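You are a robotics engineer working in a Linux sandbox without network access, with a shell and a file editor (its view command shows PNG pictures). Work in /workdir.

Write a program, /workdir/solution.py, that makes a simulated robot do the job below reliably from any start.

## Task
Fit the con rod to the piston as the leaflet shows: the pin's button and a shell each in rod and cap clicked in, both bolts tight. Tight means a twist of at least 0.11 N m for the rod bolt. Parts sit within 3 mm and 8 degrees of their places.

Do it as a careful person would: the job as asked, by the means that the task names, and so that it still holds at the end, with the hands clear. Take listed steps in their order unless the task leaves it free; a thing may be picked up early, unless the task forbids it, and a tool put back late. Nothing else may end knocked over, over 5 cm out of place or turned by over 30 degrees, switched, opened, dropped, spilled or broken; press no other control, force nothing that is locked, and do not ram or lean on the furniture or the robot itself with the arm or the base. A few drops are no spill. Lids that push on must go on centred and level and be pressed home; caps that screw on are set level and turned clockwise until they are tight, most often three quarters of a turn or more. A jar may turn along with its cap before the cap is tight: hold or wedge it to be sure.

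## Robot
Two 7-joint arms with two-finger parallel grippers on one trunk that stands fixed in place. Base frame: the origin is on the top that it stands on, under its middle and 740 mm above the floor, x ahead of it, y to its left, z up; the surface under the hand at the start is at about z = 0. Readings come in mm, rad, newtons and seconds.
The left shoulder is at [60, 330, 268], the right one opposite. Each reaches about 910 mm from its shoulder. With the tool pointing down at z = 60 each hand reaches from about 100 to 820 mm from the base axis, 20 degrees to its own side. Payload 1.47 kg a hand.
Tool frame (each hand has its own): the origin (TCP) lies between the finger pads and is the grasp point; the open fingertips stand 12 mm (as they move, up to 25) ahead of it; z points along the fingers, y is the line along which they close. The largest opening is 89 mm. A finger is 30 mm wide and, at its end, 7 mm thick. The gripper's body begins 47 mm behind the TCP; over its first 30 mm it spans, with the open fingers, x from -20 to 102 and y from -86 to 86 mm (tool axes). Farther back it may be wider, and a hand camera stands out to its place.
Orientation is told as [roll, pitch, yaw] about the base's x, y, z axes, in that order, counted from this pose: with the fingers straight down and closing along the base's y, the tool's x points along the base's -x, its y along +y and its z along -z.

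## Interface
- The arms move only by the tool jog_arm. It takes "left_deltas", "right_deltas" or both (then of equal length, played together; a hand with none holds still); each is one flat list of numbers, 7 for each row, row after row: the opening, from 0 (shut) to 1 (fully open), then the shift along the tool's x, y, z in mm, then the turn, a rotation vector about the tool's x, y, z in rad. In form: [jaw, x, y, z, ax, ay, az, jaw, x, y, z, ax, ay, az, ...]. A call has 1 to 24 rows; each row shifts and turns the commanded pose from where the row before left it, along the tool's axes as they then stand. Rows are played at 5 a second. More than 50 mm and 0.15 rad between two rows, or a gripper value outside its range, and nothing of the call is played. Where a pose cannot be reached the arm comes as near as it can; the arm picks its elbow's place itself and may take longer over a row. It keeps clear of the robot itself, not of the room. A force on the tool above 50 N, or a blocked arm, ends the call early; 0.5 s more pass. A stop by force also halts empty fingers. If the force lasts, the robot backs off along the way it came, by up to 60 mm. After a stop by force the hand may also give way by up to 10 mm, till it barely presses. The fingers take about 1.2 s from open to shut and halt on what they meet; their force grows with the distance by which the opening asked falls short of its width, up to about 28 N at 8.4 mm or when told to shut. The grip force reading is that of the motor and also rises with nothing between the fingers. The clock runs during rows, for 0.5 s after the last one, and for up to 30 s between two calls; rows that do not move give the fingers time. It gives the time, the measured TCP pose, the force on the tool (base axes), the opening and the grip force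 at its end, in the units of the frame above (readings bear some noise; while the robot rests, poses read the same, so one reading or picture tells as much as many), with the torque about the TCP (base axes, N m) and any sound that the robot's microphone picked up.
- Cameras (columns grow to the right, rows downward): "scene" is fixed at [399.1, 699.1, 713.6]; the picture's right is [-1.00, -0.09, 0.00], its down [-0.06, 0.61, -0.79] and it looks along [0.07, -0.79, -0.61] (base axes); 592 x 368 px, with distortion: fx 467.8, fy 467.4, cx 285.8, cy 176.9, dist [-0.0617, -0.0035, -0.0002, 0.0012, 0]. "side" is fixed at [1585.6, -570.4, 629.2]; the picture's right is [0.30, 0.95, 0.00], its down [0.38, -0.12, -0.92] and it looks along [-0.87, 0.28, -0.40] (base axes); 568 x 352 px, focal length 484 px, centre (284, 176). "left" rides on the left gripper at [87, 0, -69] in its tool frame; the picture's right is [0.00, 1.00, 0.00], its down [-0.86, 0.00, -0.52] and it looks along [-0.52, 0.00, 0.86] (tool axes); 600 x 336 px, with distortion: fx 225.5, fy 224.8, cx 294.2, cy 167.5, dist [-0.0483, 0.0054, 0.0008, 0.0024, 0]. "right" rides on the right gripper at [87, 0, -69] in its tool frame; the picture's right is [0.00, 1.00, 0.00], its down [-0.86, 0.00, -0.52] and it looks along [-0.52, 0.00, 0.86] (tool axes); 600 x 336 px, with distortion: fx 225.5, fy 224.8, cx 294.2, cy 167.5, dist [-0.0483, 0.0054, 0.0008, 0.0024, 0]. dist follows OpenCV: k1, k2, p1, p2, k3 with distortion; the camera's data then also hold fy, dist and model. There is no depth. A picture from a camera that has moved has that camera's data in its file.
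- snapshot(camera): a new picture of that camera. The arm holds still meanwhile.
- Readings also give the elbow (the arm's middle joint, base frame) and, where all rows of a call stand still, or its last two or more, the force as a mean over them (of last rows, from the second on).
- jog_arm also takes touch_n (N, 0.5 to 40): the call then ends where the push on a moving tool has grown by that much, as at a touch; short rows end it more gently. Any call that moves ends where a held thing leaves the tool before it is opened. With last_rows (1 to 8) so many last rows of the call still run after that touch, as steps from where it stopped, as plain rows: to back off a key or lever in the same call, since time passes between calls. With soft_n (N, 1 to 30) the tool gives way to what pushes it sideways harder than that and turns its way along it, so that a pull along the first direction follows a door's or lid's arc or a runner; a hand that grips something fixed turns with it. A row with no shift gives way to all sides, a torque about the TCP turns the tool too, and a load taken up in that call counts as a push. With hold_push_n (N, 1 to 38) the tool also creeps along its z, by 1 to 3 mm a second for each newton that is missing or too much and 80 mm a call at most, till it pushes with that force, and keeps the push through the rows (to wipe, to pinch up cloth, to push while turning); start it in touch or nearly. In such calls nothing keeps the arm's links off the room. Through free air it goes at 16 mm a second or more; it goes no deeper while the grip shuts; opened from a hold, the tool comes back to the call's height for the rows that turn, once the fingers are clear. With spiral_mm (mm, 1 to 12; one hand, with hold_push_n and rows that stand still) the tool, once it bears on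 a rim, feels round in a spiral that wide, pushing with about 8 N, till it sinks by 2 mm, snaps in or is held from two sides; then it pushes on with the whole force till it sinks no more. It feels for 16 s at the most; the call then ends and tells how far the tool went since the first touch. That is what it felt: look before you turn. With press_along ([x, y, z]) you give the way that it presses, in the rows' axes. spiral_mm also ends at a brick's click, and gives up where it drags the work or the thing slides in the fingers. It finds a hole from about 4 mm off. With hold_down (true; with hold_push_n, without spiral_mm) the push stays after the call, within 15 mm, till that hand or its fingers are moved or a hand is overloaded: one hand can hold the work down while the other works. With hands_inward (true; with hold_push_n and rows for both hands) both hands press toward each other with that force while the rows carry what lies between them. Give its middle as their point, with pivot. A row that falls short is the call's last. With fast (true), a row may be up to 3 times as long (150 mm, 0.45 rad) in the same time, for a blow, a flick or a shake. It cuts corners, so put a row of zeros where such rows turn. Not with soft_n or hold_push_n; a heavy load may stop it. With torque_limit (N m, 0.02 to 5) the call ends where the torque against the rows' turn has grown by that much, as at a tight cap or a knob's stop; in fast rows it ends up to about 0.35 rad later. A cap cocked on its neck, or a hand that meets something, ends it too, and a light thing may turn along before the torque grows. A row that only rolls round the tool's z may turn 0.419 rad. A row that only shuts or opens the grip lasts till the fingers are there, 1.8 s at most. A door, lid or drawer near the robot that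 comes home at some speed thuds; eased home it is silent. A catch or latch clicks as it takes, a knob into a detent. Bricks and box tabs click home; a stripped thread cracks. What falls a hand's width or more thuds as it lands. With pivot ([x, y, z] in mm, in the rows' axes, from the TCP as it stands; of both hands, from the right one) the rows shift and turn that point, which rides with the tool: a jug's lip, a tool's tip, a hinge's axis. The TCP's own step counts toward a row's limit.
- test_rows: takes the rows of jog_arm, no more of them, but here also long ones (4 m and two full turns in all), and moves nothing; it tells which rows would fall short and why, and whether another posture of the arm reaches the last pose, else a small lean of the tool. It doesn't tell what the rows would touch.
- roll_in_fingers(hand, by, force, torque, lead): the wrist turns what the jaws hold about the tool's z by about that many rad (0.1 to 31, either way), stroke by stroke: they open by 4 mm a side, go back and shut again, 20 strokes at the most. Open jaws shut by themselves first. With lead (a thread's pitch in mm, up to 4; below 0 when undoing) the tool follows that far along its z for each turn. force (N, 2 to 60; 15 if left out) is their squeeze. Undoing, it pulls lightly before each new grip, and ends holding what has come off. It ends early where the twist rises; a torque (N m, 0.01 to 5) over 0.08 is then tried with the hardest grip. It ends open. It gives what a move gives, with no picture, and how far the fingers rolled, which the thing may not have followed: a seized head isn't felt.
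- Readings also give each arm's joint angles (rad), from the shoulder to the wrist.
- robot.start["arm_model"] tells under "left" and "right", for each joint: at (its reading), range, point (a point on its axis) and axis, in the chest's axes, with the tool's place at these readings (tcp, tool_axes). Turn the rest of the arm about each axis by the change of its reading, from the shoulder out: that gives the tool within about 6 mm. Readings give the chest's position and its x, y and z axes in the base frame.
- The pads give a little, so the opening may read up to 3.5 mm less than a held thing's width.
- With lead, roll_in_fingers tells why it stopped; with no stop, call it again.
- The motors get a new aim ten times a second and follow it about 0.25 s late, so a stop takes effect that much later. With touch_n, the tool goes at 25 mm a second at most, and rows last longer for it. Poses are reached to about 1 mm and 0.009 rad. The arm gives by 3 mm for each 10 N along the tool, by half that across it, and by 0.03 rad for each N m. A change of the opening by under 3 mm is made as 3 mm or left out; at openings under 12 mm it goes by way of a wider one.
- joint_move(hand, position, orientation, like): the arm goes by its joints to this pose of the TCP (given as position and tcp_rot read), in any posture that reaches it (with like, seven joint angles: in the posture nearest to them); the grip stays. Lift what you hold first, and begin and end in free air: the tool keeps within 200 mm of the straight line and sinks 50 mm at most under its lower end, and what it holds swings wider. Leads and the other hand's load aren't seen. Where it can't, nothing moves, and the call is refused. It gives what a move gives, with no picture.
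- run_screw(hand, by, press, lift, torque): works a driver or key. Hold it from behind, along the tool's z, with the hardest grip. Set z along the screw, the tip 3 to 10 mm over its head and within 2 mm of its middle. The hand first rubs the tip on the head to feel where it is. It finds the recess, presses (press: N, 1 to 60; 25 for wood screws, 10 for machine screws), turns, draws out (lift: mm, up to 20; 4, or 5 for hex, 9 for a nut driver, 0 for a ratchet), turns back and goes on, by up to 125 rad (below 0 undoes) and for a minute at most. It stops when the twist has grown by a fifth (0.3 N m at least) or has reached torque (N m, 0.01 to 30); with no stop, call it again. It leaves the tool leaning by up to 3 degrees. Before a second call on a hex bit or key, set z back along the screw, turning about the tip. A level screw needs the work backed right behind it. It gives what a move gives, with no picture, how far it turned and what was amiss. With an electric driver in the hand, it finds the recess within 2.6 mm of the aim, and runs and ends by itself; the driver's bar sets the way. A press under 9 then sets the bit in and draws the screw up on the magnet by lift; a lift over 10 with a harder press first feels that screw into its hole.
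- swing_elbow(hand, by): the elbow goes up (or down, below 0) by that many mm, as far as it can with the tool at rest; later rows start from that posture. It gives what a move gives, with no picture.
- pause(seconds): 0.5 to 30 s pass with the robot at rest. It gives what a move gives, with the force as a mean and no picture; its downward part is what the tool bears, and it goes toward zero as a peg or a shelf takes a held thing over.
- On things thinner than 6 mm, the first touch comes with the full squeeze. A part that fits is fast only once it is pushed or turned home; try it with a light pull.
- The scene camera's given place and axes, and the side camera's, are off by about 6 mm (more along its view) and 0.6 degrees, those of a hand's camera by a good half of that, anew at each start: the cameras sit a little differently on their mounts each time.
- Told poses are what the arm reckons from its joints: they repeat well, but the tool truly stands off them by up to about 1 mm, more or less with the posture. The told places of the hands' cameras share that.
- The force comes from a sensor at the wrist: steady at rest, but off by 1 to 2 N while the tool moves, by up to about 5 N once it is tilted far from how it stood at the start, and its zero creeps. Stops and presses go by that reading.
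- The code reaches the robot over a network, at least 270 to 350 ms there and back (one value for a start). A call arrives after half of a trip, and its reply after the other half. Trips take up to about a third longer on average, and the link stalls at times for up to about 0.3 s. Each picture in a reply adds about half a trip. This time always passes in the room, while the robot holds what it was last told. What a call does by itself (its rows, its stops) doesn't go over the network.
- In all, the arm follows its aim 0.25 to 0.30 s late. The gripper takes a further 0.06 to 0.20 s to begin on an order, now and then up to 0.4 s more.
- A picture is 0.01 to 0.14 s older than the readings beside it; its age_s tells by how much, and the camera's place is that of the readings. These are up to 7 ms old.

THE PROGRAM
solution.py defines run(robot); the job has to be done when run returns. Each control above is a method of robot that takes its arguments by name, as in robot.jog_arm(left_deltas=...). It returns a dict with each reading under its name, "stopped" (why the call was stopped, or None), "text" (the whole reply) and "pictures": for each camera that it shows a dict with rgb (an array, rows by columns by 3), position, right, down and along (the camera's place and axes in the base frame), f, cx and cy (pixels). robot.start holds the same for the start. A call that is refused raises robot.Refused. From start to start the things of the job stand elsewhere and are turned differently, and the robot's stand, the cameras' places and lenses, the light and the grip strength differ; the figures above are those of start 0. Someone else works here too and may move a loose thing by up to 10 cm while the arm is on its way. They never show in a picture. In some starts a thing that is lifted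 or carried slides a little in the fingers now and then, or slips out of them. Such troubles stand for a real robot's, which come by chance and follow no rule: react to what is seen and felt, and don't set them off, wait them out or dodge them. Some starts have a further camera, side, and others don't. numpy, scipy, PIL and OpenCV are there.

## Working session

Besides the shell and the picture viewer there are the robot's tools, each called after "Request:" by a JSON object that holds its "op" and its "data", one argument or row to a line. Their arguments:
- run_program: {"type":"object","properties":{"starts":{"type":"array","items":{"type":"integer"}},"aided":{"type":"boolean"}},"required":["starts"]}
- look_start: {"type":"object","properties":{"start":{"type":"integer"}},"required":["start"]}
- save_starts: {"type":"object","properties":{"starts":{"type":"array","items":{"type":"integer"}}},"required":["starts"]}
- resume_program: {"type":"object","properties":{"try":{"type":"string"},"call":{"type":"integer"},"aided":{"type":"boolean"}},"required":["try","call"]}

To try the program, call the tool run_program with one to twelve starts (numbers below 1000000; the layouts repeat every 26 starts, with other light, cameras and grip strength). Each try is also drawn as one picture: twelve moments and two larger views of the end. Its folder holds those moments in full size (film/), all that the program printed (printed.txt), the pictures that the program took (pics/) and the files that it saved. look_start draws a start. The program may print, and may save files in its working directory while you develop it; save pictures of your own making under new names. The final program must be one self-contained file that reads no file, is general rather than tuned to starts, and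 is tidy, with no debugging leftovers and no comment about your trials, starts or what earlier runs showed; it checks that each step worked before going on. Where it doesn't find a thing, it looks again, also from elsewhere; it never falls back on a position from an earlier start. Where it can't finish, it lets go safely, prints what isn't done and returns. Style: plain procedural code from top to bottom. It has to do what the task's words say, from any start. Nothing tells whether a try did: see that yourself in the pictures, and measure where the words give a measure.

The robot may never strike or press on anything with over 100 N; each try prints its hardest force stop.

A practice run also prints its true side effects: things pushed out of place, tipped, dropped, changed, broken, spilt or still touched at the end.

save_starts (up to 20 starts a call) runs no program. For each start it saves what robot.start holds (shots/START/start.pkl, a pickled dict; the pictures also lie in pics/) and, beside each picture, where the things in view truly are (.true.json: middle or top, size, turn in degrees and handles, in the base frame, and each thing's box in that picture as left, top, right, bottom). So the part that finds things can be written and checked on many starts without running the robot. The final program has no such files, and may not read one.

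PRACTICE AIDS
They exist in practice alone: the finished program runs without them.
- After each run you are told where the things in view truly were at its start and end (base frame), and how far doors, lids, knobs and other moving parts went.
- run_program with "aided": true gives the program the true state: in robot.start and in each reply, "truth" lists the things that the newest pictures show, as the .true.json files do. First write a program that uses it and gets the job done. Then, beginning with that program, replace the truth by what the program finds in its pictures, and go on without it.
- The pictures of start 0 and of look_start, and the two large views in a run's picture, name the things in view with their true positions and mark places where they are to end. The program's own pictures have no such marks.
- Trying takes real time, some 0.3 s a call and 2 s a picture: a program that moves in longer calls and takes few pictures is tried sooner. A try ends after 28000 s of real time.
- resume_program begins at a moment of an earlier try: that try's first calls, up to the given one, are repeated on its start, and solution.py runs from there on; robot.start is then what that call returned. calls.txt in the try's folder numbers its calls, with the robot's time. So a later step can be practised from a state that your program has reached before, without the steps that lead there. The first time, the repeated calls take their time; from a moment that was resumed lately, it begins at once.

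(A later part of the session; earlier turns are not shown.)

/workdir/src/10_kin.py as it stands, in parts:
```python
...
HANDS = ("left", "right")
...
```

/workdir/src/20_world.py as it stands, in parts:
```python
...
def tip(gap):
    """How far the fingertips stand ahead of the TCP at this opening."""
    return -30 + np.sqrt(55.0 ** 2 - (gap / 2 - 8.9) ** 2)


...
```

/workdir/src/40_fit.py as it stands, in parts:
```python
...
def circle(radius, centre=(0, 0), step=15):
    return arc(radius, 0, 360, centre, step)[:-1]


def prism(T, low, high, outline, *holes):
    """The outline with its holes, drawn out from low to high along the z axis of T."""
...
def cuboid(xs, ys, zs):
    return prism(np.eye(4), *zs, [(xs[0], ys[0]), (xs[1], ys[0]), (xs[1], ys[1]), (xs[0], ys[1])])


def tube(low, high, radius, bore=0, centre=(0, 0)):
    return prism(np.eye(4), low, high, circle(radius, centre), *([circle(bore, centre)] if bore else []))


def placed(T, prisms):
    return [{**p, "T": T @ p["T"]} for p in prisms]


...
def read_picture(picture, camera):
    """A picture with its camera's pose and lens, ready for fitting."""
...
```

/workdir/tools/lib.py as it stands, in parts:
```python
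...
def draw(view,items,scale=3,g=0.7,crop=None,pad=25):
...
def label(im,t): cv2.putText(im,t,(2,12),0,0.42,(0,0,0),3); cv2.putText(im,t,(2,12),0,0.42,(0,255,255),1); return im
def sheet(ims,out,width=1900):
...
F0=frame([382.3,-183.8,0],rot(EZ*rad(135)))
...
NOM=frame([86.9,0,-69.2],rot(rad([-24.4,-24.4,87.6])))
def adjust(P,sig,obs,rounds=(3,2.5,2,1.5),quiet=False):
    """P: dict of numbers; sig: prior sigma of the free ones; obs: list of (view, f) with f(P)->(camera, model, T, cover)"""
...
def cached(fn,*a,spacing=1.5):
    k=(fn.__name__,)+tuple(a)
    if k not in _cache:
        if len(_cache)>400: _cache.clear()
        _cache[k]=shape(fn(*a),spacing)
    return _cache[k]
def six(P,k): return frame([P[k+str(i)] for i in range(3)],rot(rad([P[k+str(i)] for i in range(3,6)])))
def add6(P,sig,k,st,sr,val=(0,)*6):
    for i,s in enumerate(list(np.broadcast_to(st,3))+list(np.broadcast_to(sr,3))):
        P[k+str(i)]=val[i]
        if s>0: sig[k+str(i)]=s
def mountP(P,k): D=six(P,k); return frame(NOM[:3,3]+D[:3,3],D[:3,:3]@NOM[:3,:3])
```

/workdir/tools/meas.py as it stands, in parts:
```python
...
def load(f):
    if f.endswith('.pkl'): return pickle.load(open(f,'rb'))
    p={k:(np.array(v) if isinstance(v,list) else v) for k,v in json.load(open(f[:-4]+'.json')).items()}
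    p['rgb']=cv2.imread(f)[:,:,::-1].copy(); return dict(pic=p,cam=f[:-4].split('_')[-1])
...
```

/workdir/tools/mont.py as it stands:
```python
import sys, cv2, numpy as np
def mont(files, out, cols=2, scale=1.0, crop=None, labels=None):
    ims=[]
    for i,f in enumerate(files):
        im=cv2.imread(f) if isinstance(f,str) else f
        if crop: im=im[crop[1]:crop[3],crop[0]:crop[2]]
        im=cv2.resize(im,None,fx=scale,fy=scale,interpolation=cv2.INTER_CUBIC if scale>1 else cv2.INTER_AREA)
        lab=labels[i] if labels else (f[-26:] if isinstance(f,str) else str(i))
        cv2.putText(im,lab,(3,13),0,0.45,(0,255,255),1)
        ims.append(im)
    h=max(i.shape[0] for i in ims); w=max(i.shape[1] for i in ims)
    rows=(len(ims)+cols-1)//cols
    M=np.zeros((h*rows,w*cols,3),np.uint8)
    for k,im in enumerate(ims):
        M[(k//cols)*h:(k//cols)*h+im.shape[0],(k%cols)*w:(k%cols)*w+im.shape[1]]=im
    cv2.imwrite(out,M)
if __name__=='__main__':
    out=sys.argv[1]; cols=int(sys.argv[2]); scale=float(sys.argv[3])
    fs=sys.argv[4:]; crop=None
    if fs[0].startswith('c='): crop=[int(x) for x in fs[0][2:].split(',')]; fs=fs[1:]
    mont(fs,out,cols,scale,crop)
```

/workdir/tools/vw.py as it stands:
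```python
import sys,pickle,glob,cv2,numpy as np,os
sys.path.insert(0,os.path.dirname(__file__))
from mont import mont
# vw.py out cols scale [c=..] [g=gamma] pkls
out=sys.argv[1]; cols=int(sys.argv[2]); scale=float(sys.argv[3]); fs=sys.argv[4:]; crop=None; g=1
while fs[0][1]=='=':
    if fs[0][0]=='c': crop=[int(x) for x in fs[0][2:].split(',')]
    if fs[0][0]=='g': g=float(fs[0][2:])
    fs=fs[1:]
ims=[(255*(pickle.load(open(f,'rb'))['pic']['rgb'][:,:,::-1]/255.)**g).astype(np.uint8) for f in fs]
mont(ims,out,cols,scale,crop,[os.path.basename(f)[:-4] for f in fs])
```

View /workdir/v/a.png

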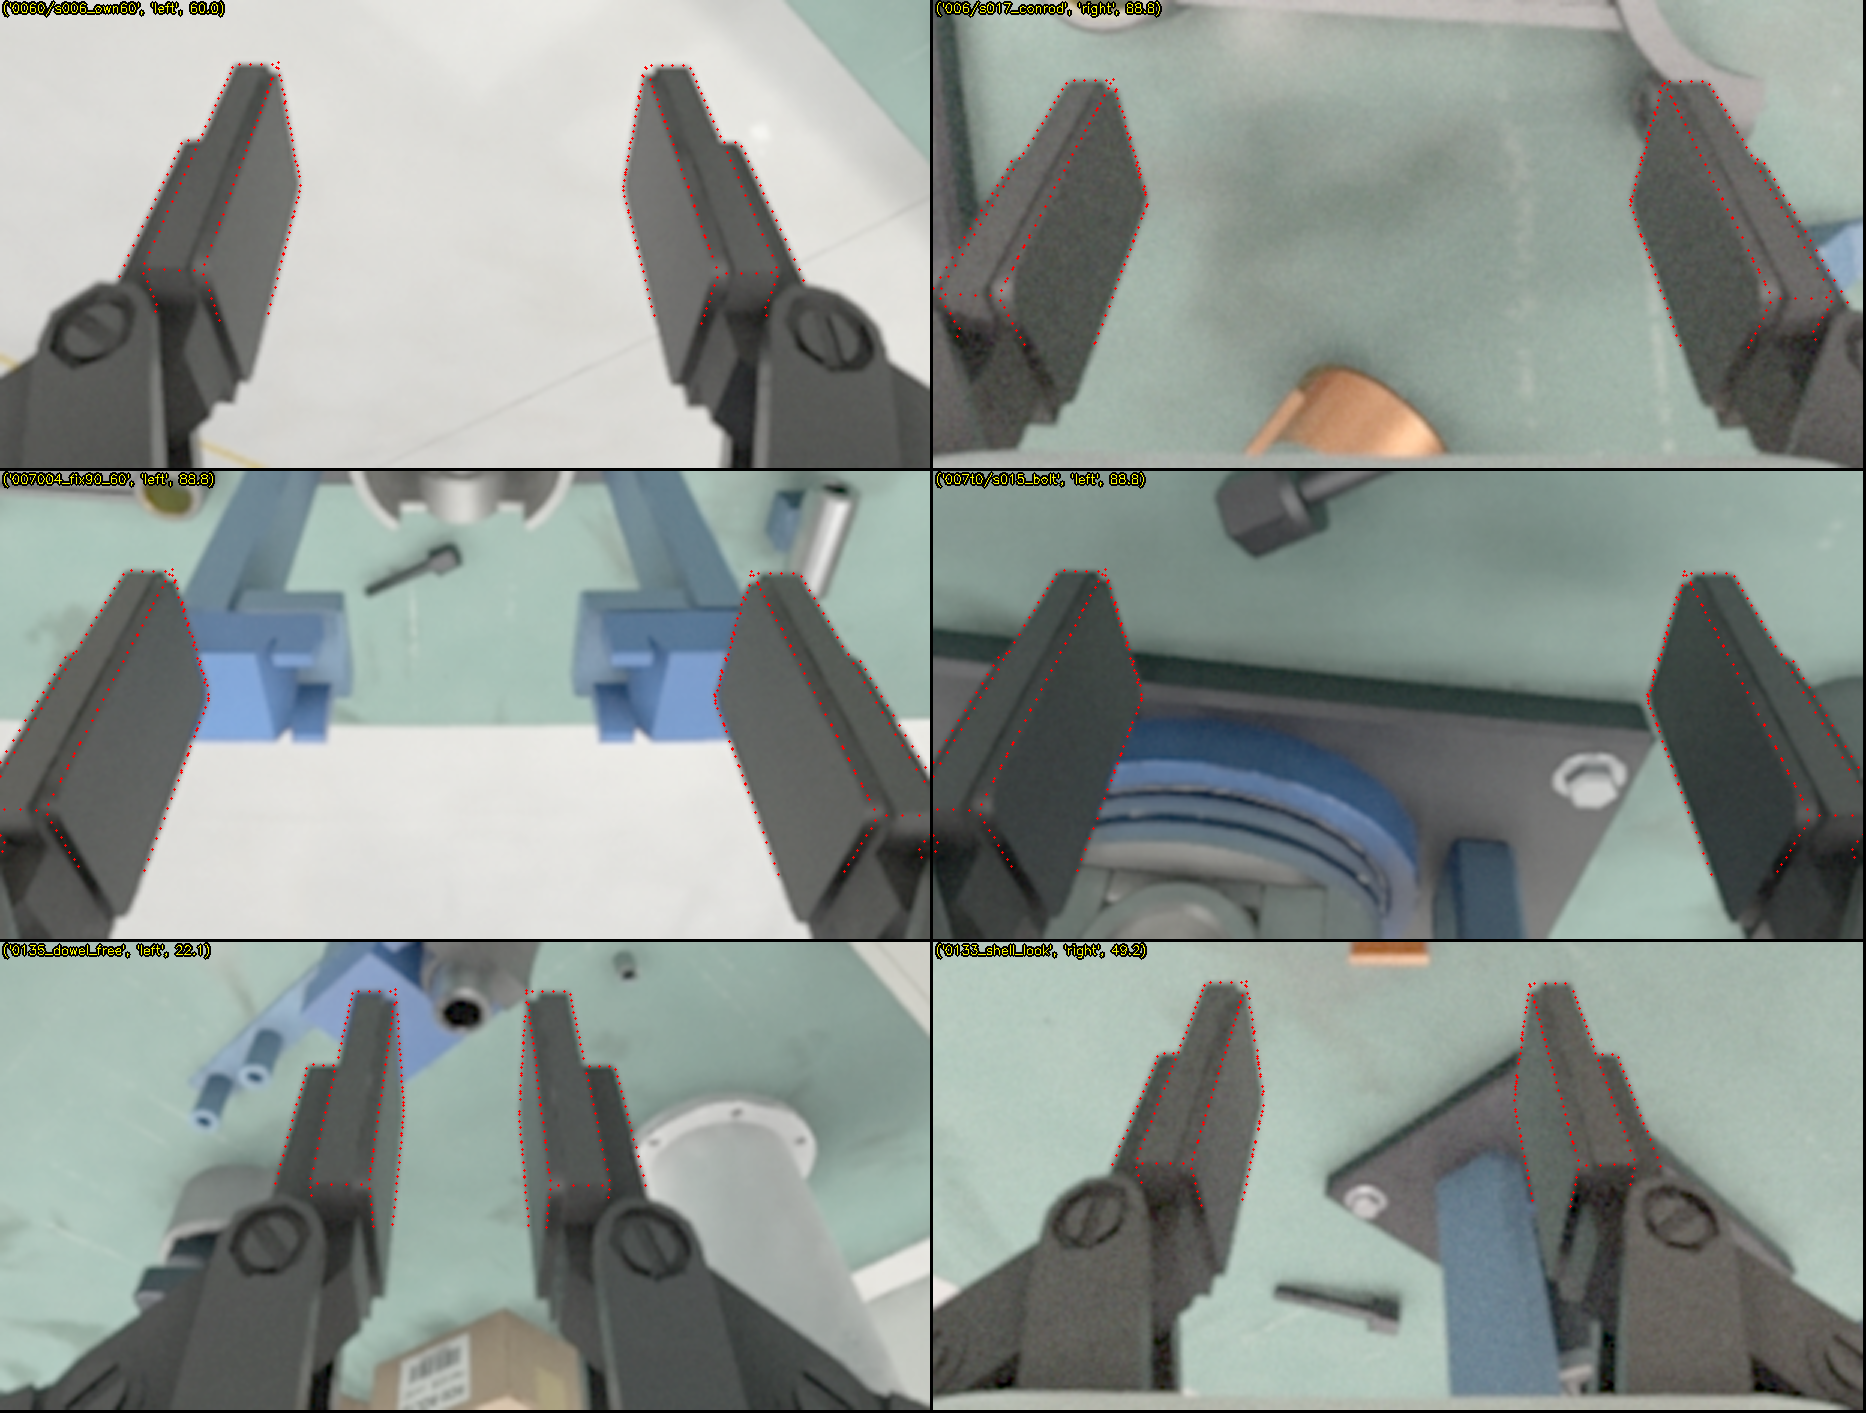

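```bash
cd /workdir; ls runs/007_start0 runs/006_start0 runs/005_start0 runs/004_start0 | grep pkl | tr '\n' ' '; python3 tools/vw.py v/a.png 3 1.05 g=0.7 runs/007_start0/s00*.pkl
```

```text
s001_gside2.pkl s002_gside.pkl s003_gback.pkl s004_gback89.pkl s005_gback60.pkl s006_own60.pkl s007_gback40.pkl s008_own40.pkl s009_gback24.pkl s010_own24.pkl s011_gback10.pkl s012_own10.pkl s013_gback0.pkl s014_own0.pkl s015_gdiag40.pkl s016_gside0.pkl s017_conrod.pkl s018_conrod.pkl s019_conrod.pkl s020_conrod.pkl s021_rodcap.pkl s022_copperbearingshell.pkl s023_copperbearingshell.pkl s001_fix-90_90.pkl s002_fix-90_60.pkl s003_fix0_60.pkl s004_fix90_60.pkl s005_fix180_60.pkl s006_fix-45_45.pkl s007_fix45_45.pkl s008_fix-90_40.pkl s009_fix-90_75.pkl s010_fix0_60.pkl s011_pin.pkl s012_pin.pkl s013_strip.pkl s014_button.pkl s015_bolt.pkl s016_bolt.pkl s017_mast.pkl 
```

View /workdir/v/a.png

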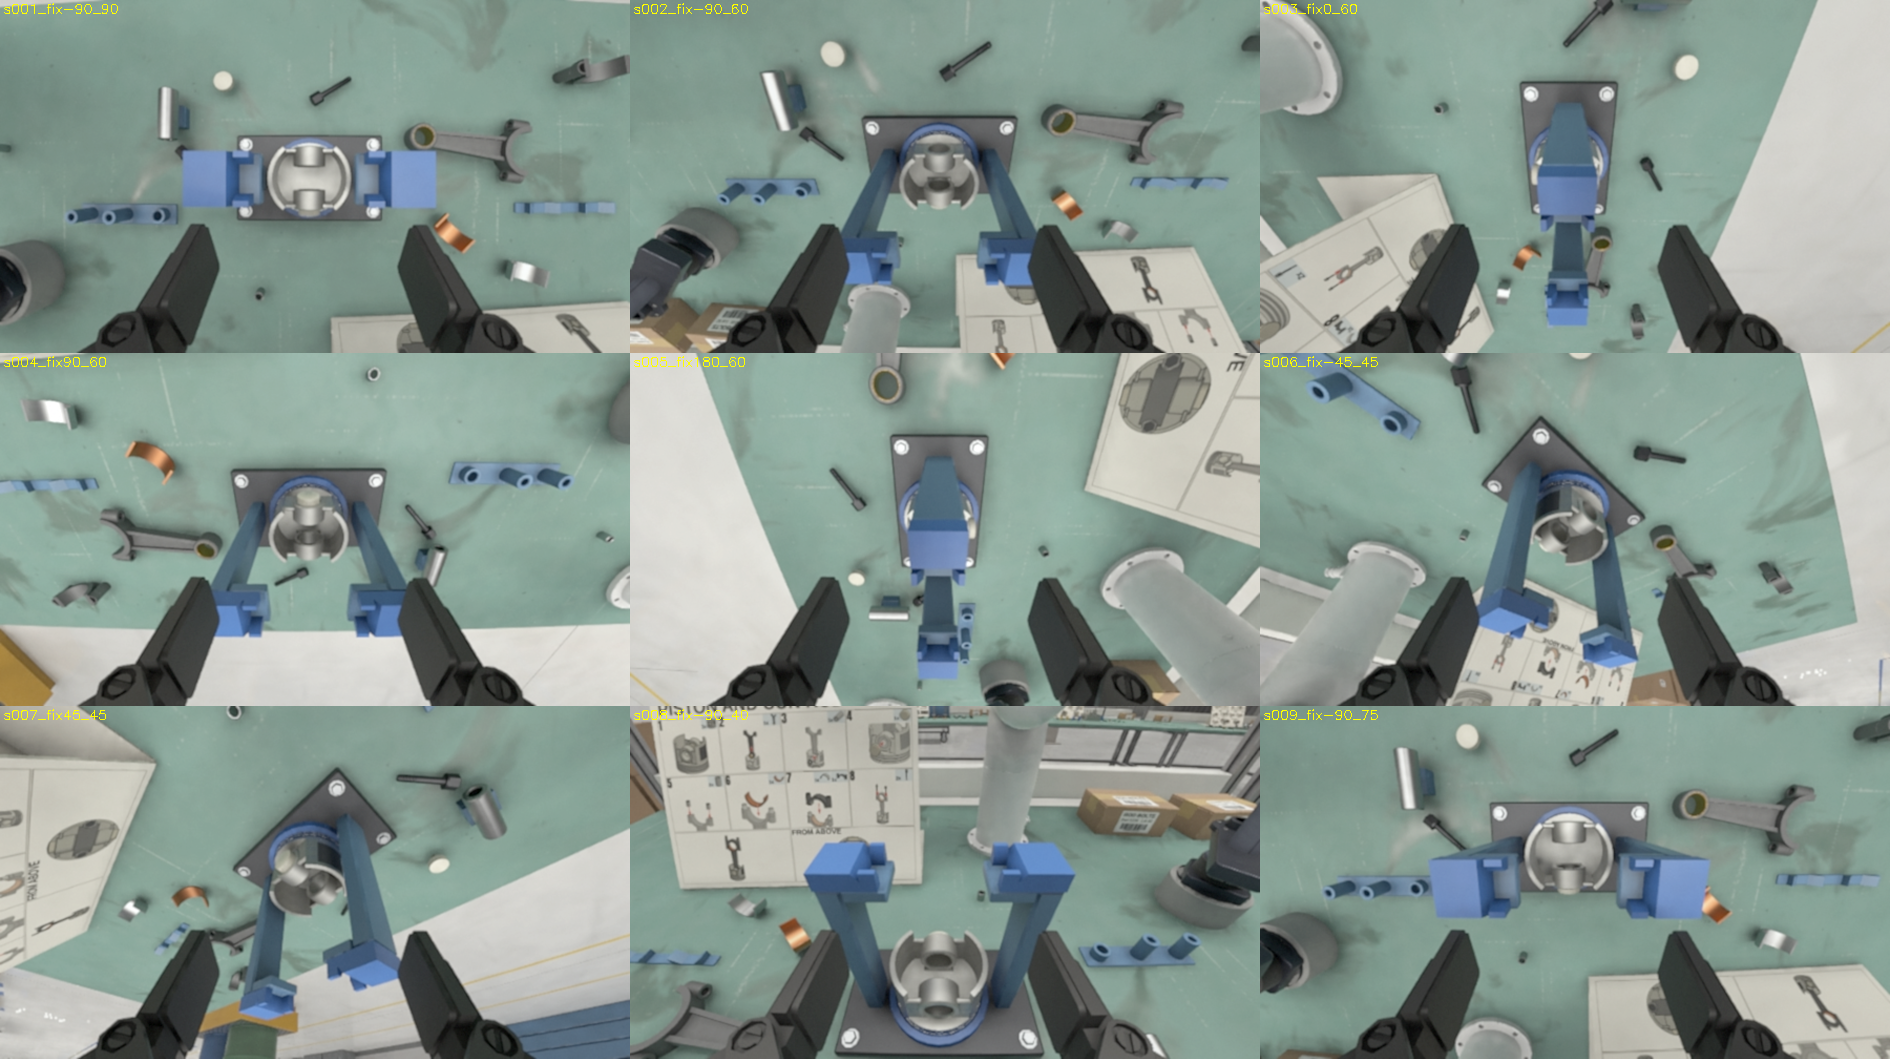

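```bash
cd /workdir; cat > tools/t3.py <<'E'
exec(open('/workdir/tools/lib.py').read())
def fing(gap,rw,rt,rl,r0,pw,pt,pl,bw,bt,b0,t0):
    y,t=gap/2,tip(gap)+t0; out=[]
    for s in (-1,1):
        out+=[cuboid((-rw,rw),(s*y,s*(y+rt)),(t-rl,t-r0)),cuboid((-pw,pw),(s*(y+rt),s*(y+pt)),(t-pl,t)),cuboid((-bw,bw),(s*(y+pt),s*(y+bt)),(t-pl-20,t-b0))]
    return out
def link(gap): return [prism(ALONG_X,-15,15,circle(9,(s*(gap/2+11),tip(gap)-48))) for s in (-1,1)]+[cuboid((-15,15),(-90,90),(-70,tip(gap)-44))]
def fixt(ax,ay,az,sx,sy,sr,sz,p0,p1,pv,l0,lz0,lz1,k0,k1,kv,kz,c0,c1,cv,rr,rz):
    out=[cuboid((-ax,ax),(-ay,ay),(0,az)),tube(az,rz,rr,42)]
    for s in (-1,1):
        out+=[tube(az,sz,sr,0,(s*sx,t*sy)) for t in (-1,1)]
        out+=[cuboid((s*p0,s*p1),(-pv,pv),(az,lz1)),cuboid((s*l0,s*p0),(-pv,pv),(lz0,lz1)),cuboid((s*k0,s*k1),(-kv,kv),(lz1,kz))]
        out+=[cuboid((s*c0,s*c1),(t*cv,t*kv),(lz1,kz)) for t in (-1,1)]
    return out
PISTON=[tube(10,37,42),cuboid((-18,18),(-33,44),(30,70))]+[prism(np.eye(4),37,78,np.r_[arc(42,a-50,a+50),arc(37,a+50,a-50)]) for a in (0,180)]
P=dict(rw=14.3,rt=2,rl=36.5,r0=0.7,pw=15,pt=7,pl=37.7,bw=7.3,bt=13.6,b0=9.8,t0=0); keys=list(P)
sig=dict(rw=.5,rl=1,r0=.5,pw=.3,pt=.5,pl=1,bw=3,bt=1,b0=3)
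Q=dict(ax=95,ay=55,az=10,sx=82,sy=43,sr=8,sz=12,p0=55,p1=70,pv=15,l0=30,lz0=162,lz1=170,k0=46,k1=72,kv=17.5,kz=182,c0=33,c1=44,cv=13,rr=48,rz=20); qk=list(Q)
P.update(Q); sig.update({k:2 for k in Q})
add6(P,sig,'left',3,.3,(-1.8,.5,4.4,0,0,0)); add6(P,sig,'right',3,.3,(-.7,1.4,-1.5,0,0,0)); add6(P,sig,'F',(1,1,0),(0,0,.3))
obs=[]; L=[]
for f in sorted(glob.glob('runs/00[5-9]*/s0*.pkl')+glob.glob('runs/01[3-6]*/s0*.pkl')):
    d=pickle.load(open(f,'rb')); h=d['cam']
    if h not in HANDS: continue
    g=d['gap'][h] if isinstance(d['gap'],dict) else d['gap']; v=read_picture(d['pic'],NOM); tool=d['pose'][h] if isinstance(d['pose'],dict) else d['pose']
    if not any(k in f for k in ('held','pre','_in','shown','taken','_at','over','cap_t','home','rolled')) and d['pic']['along'][2]<-0.8:
        def fn(P,h=h,g=g): return mountP(P,h),cached(fing,g,*[P[k] for k in keys]),np.eye(4),link(g)
        obs.append((v,fn))
    if ('007_' in f and 'fix' in f) or any(k in f for k in ('rod_look','rod_done','bore','pin_look','button_look','shell_done','dowel_done','bolt_look','pin_done','rolled')) and '014_' not in f:
        k='_%d_'%len(obs); add6(P,sig,k,.4,.08); cov=placed(tool,fing(g,*[P[k] for k in keys])+link(g))+placed(F0,PISTON)
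        def fn(P,h=h,tool=tool,k=k,cov=cov): return tool@six(P,k)@mountP(P,h),cached(fixt,*[P[k] for k in qk],spacing=2.5),F0@six(P,'F'),cov
        obs.append((v,fn)); L.append((len(obs)-1,f[5:8]+f[-16:-4]))
print(len(obs),len(L))
P=adjust(P,sig,obs,(6,4,3,2,2,1.5)); pickle.dump(P,open('/tmp/P3.pkl','wb'))
ims=[]
for i,l in [L[j] for j in (0,1,3,5,7,8)]:
    v,fn=obs[i]; C,m,T,c=fn(P); v['camera']=C; ims.append(label(draw(v,[(m,T,c)],scale=2.2,g=.7,pad=8),str(l)))
sheet(ims,'v/a.png')
E
time python3 tools/t3.py
```

```text
58 23
rw=14.47±0.06  rl=36.29±0.11  r0=-0.70±0.12  pw=15.45±0.07  pt=6.88±0.04  pl=37.54±0.11  bw=7.71±0.15  bt=13.65±0.08  b0=9.65±0.19  ax=94.85±0.12  ay=56.03±0.08  az=8.28±0.20  sx=81.73±0.13  sy=42.90±0.12  sr=8.18±0.08  sz=11.07±0.24  p0=56.55±0.11  p1=70.22±0.14  pv=15.51±0.10  l0=29.43±0.13  lz0=162.10±0.29  lz1=169.25±0.26  k0=46.53±0.10  k1=71.69±0.12  kv=15.91±0.06  kz=183.24±0.16  c0=33.74±0.15  c1=42.78±0.19  cv=12.34±0.12  rr=49.94±0.11  rz=20.56±0.25  left0=-1.27±0.07  left1=0.47±0.07  left2=4.92±0.12  left3=0.14±0.03  left4=0.10±0.04  left5=-0.17±0.04  right0=0.04±0.11  right1=1.33±0.12  right2=-0.75±0.16  right3=-0.07±0.05  right4=-0.06±0.06  right5=-0.14±0.05  F0=0.26±0.10  F1=0.74±0.10  F5=0.03±0.05 rms 0.28
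real	0m24.225s
user	0m24.289s
sys	0m0.708s
```

View /workdir/v/a.png

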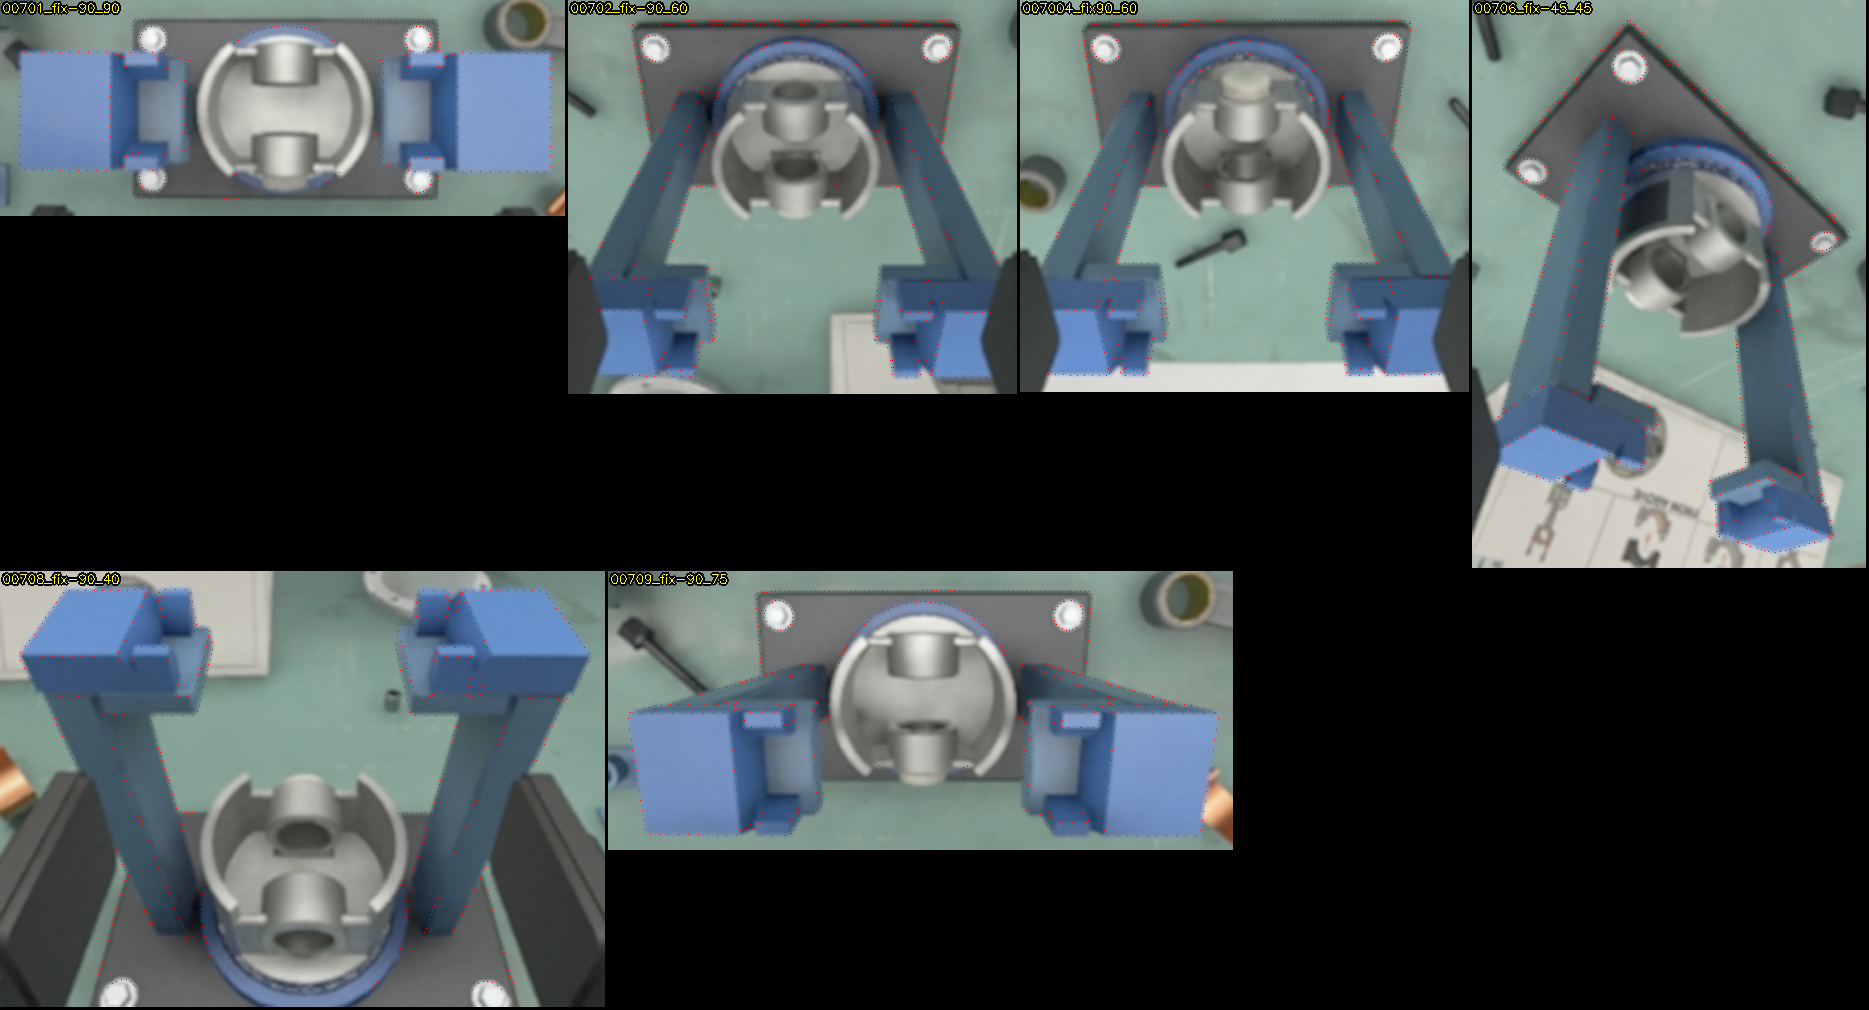

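```bash
cd /workdir && ls && ls src tools runs && wc -l src/* dev.py exp.py
```

```text
b.sh
base.py
dev.py
exp.py
exp_lib.py
pics
runs
shots
solution.py
src
start0
tools
v
runs:
003_start0
004_start0
005_start0
006_start0
007_start0
008_start0
009_start0
010_start0
011_start0
012_start0
013_start0
014_start0
015_start0
016_start0

src:
10_kin.py
20_world.py
30_motion.py
40_fit.py
50_grasp.py

tools:
dry.py
lib.py
meas.py
mont.py
t1.py
t2.py
t3.py
vw.py
  168 src/10_kin.py
  146 src/20_world.py
  190 src/30_motion.py
  243 src/40_fit.py
   52 src/50_grasp.py
   59 dev.py
   16 exp.py
  874 total
```

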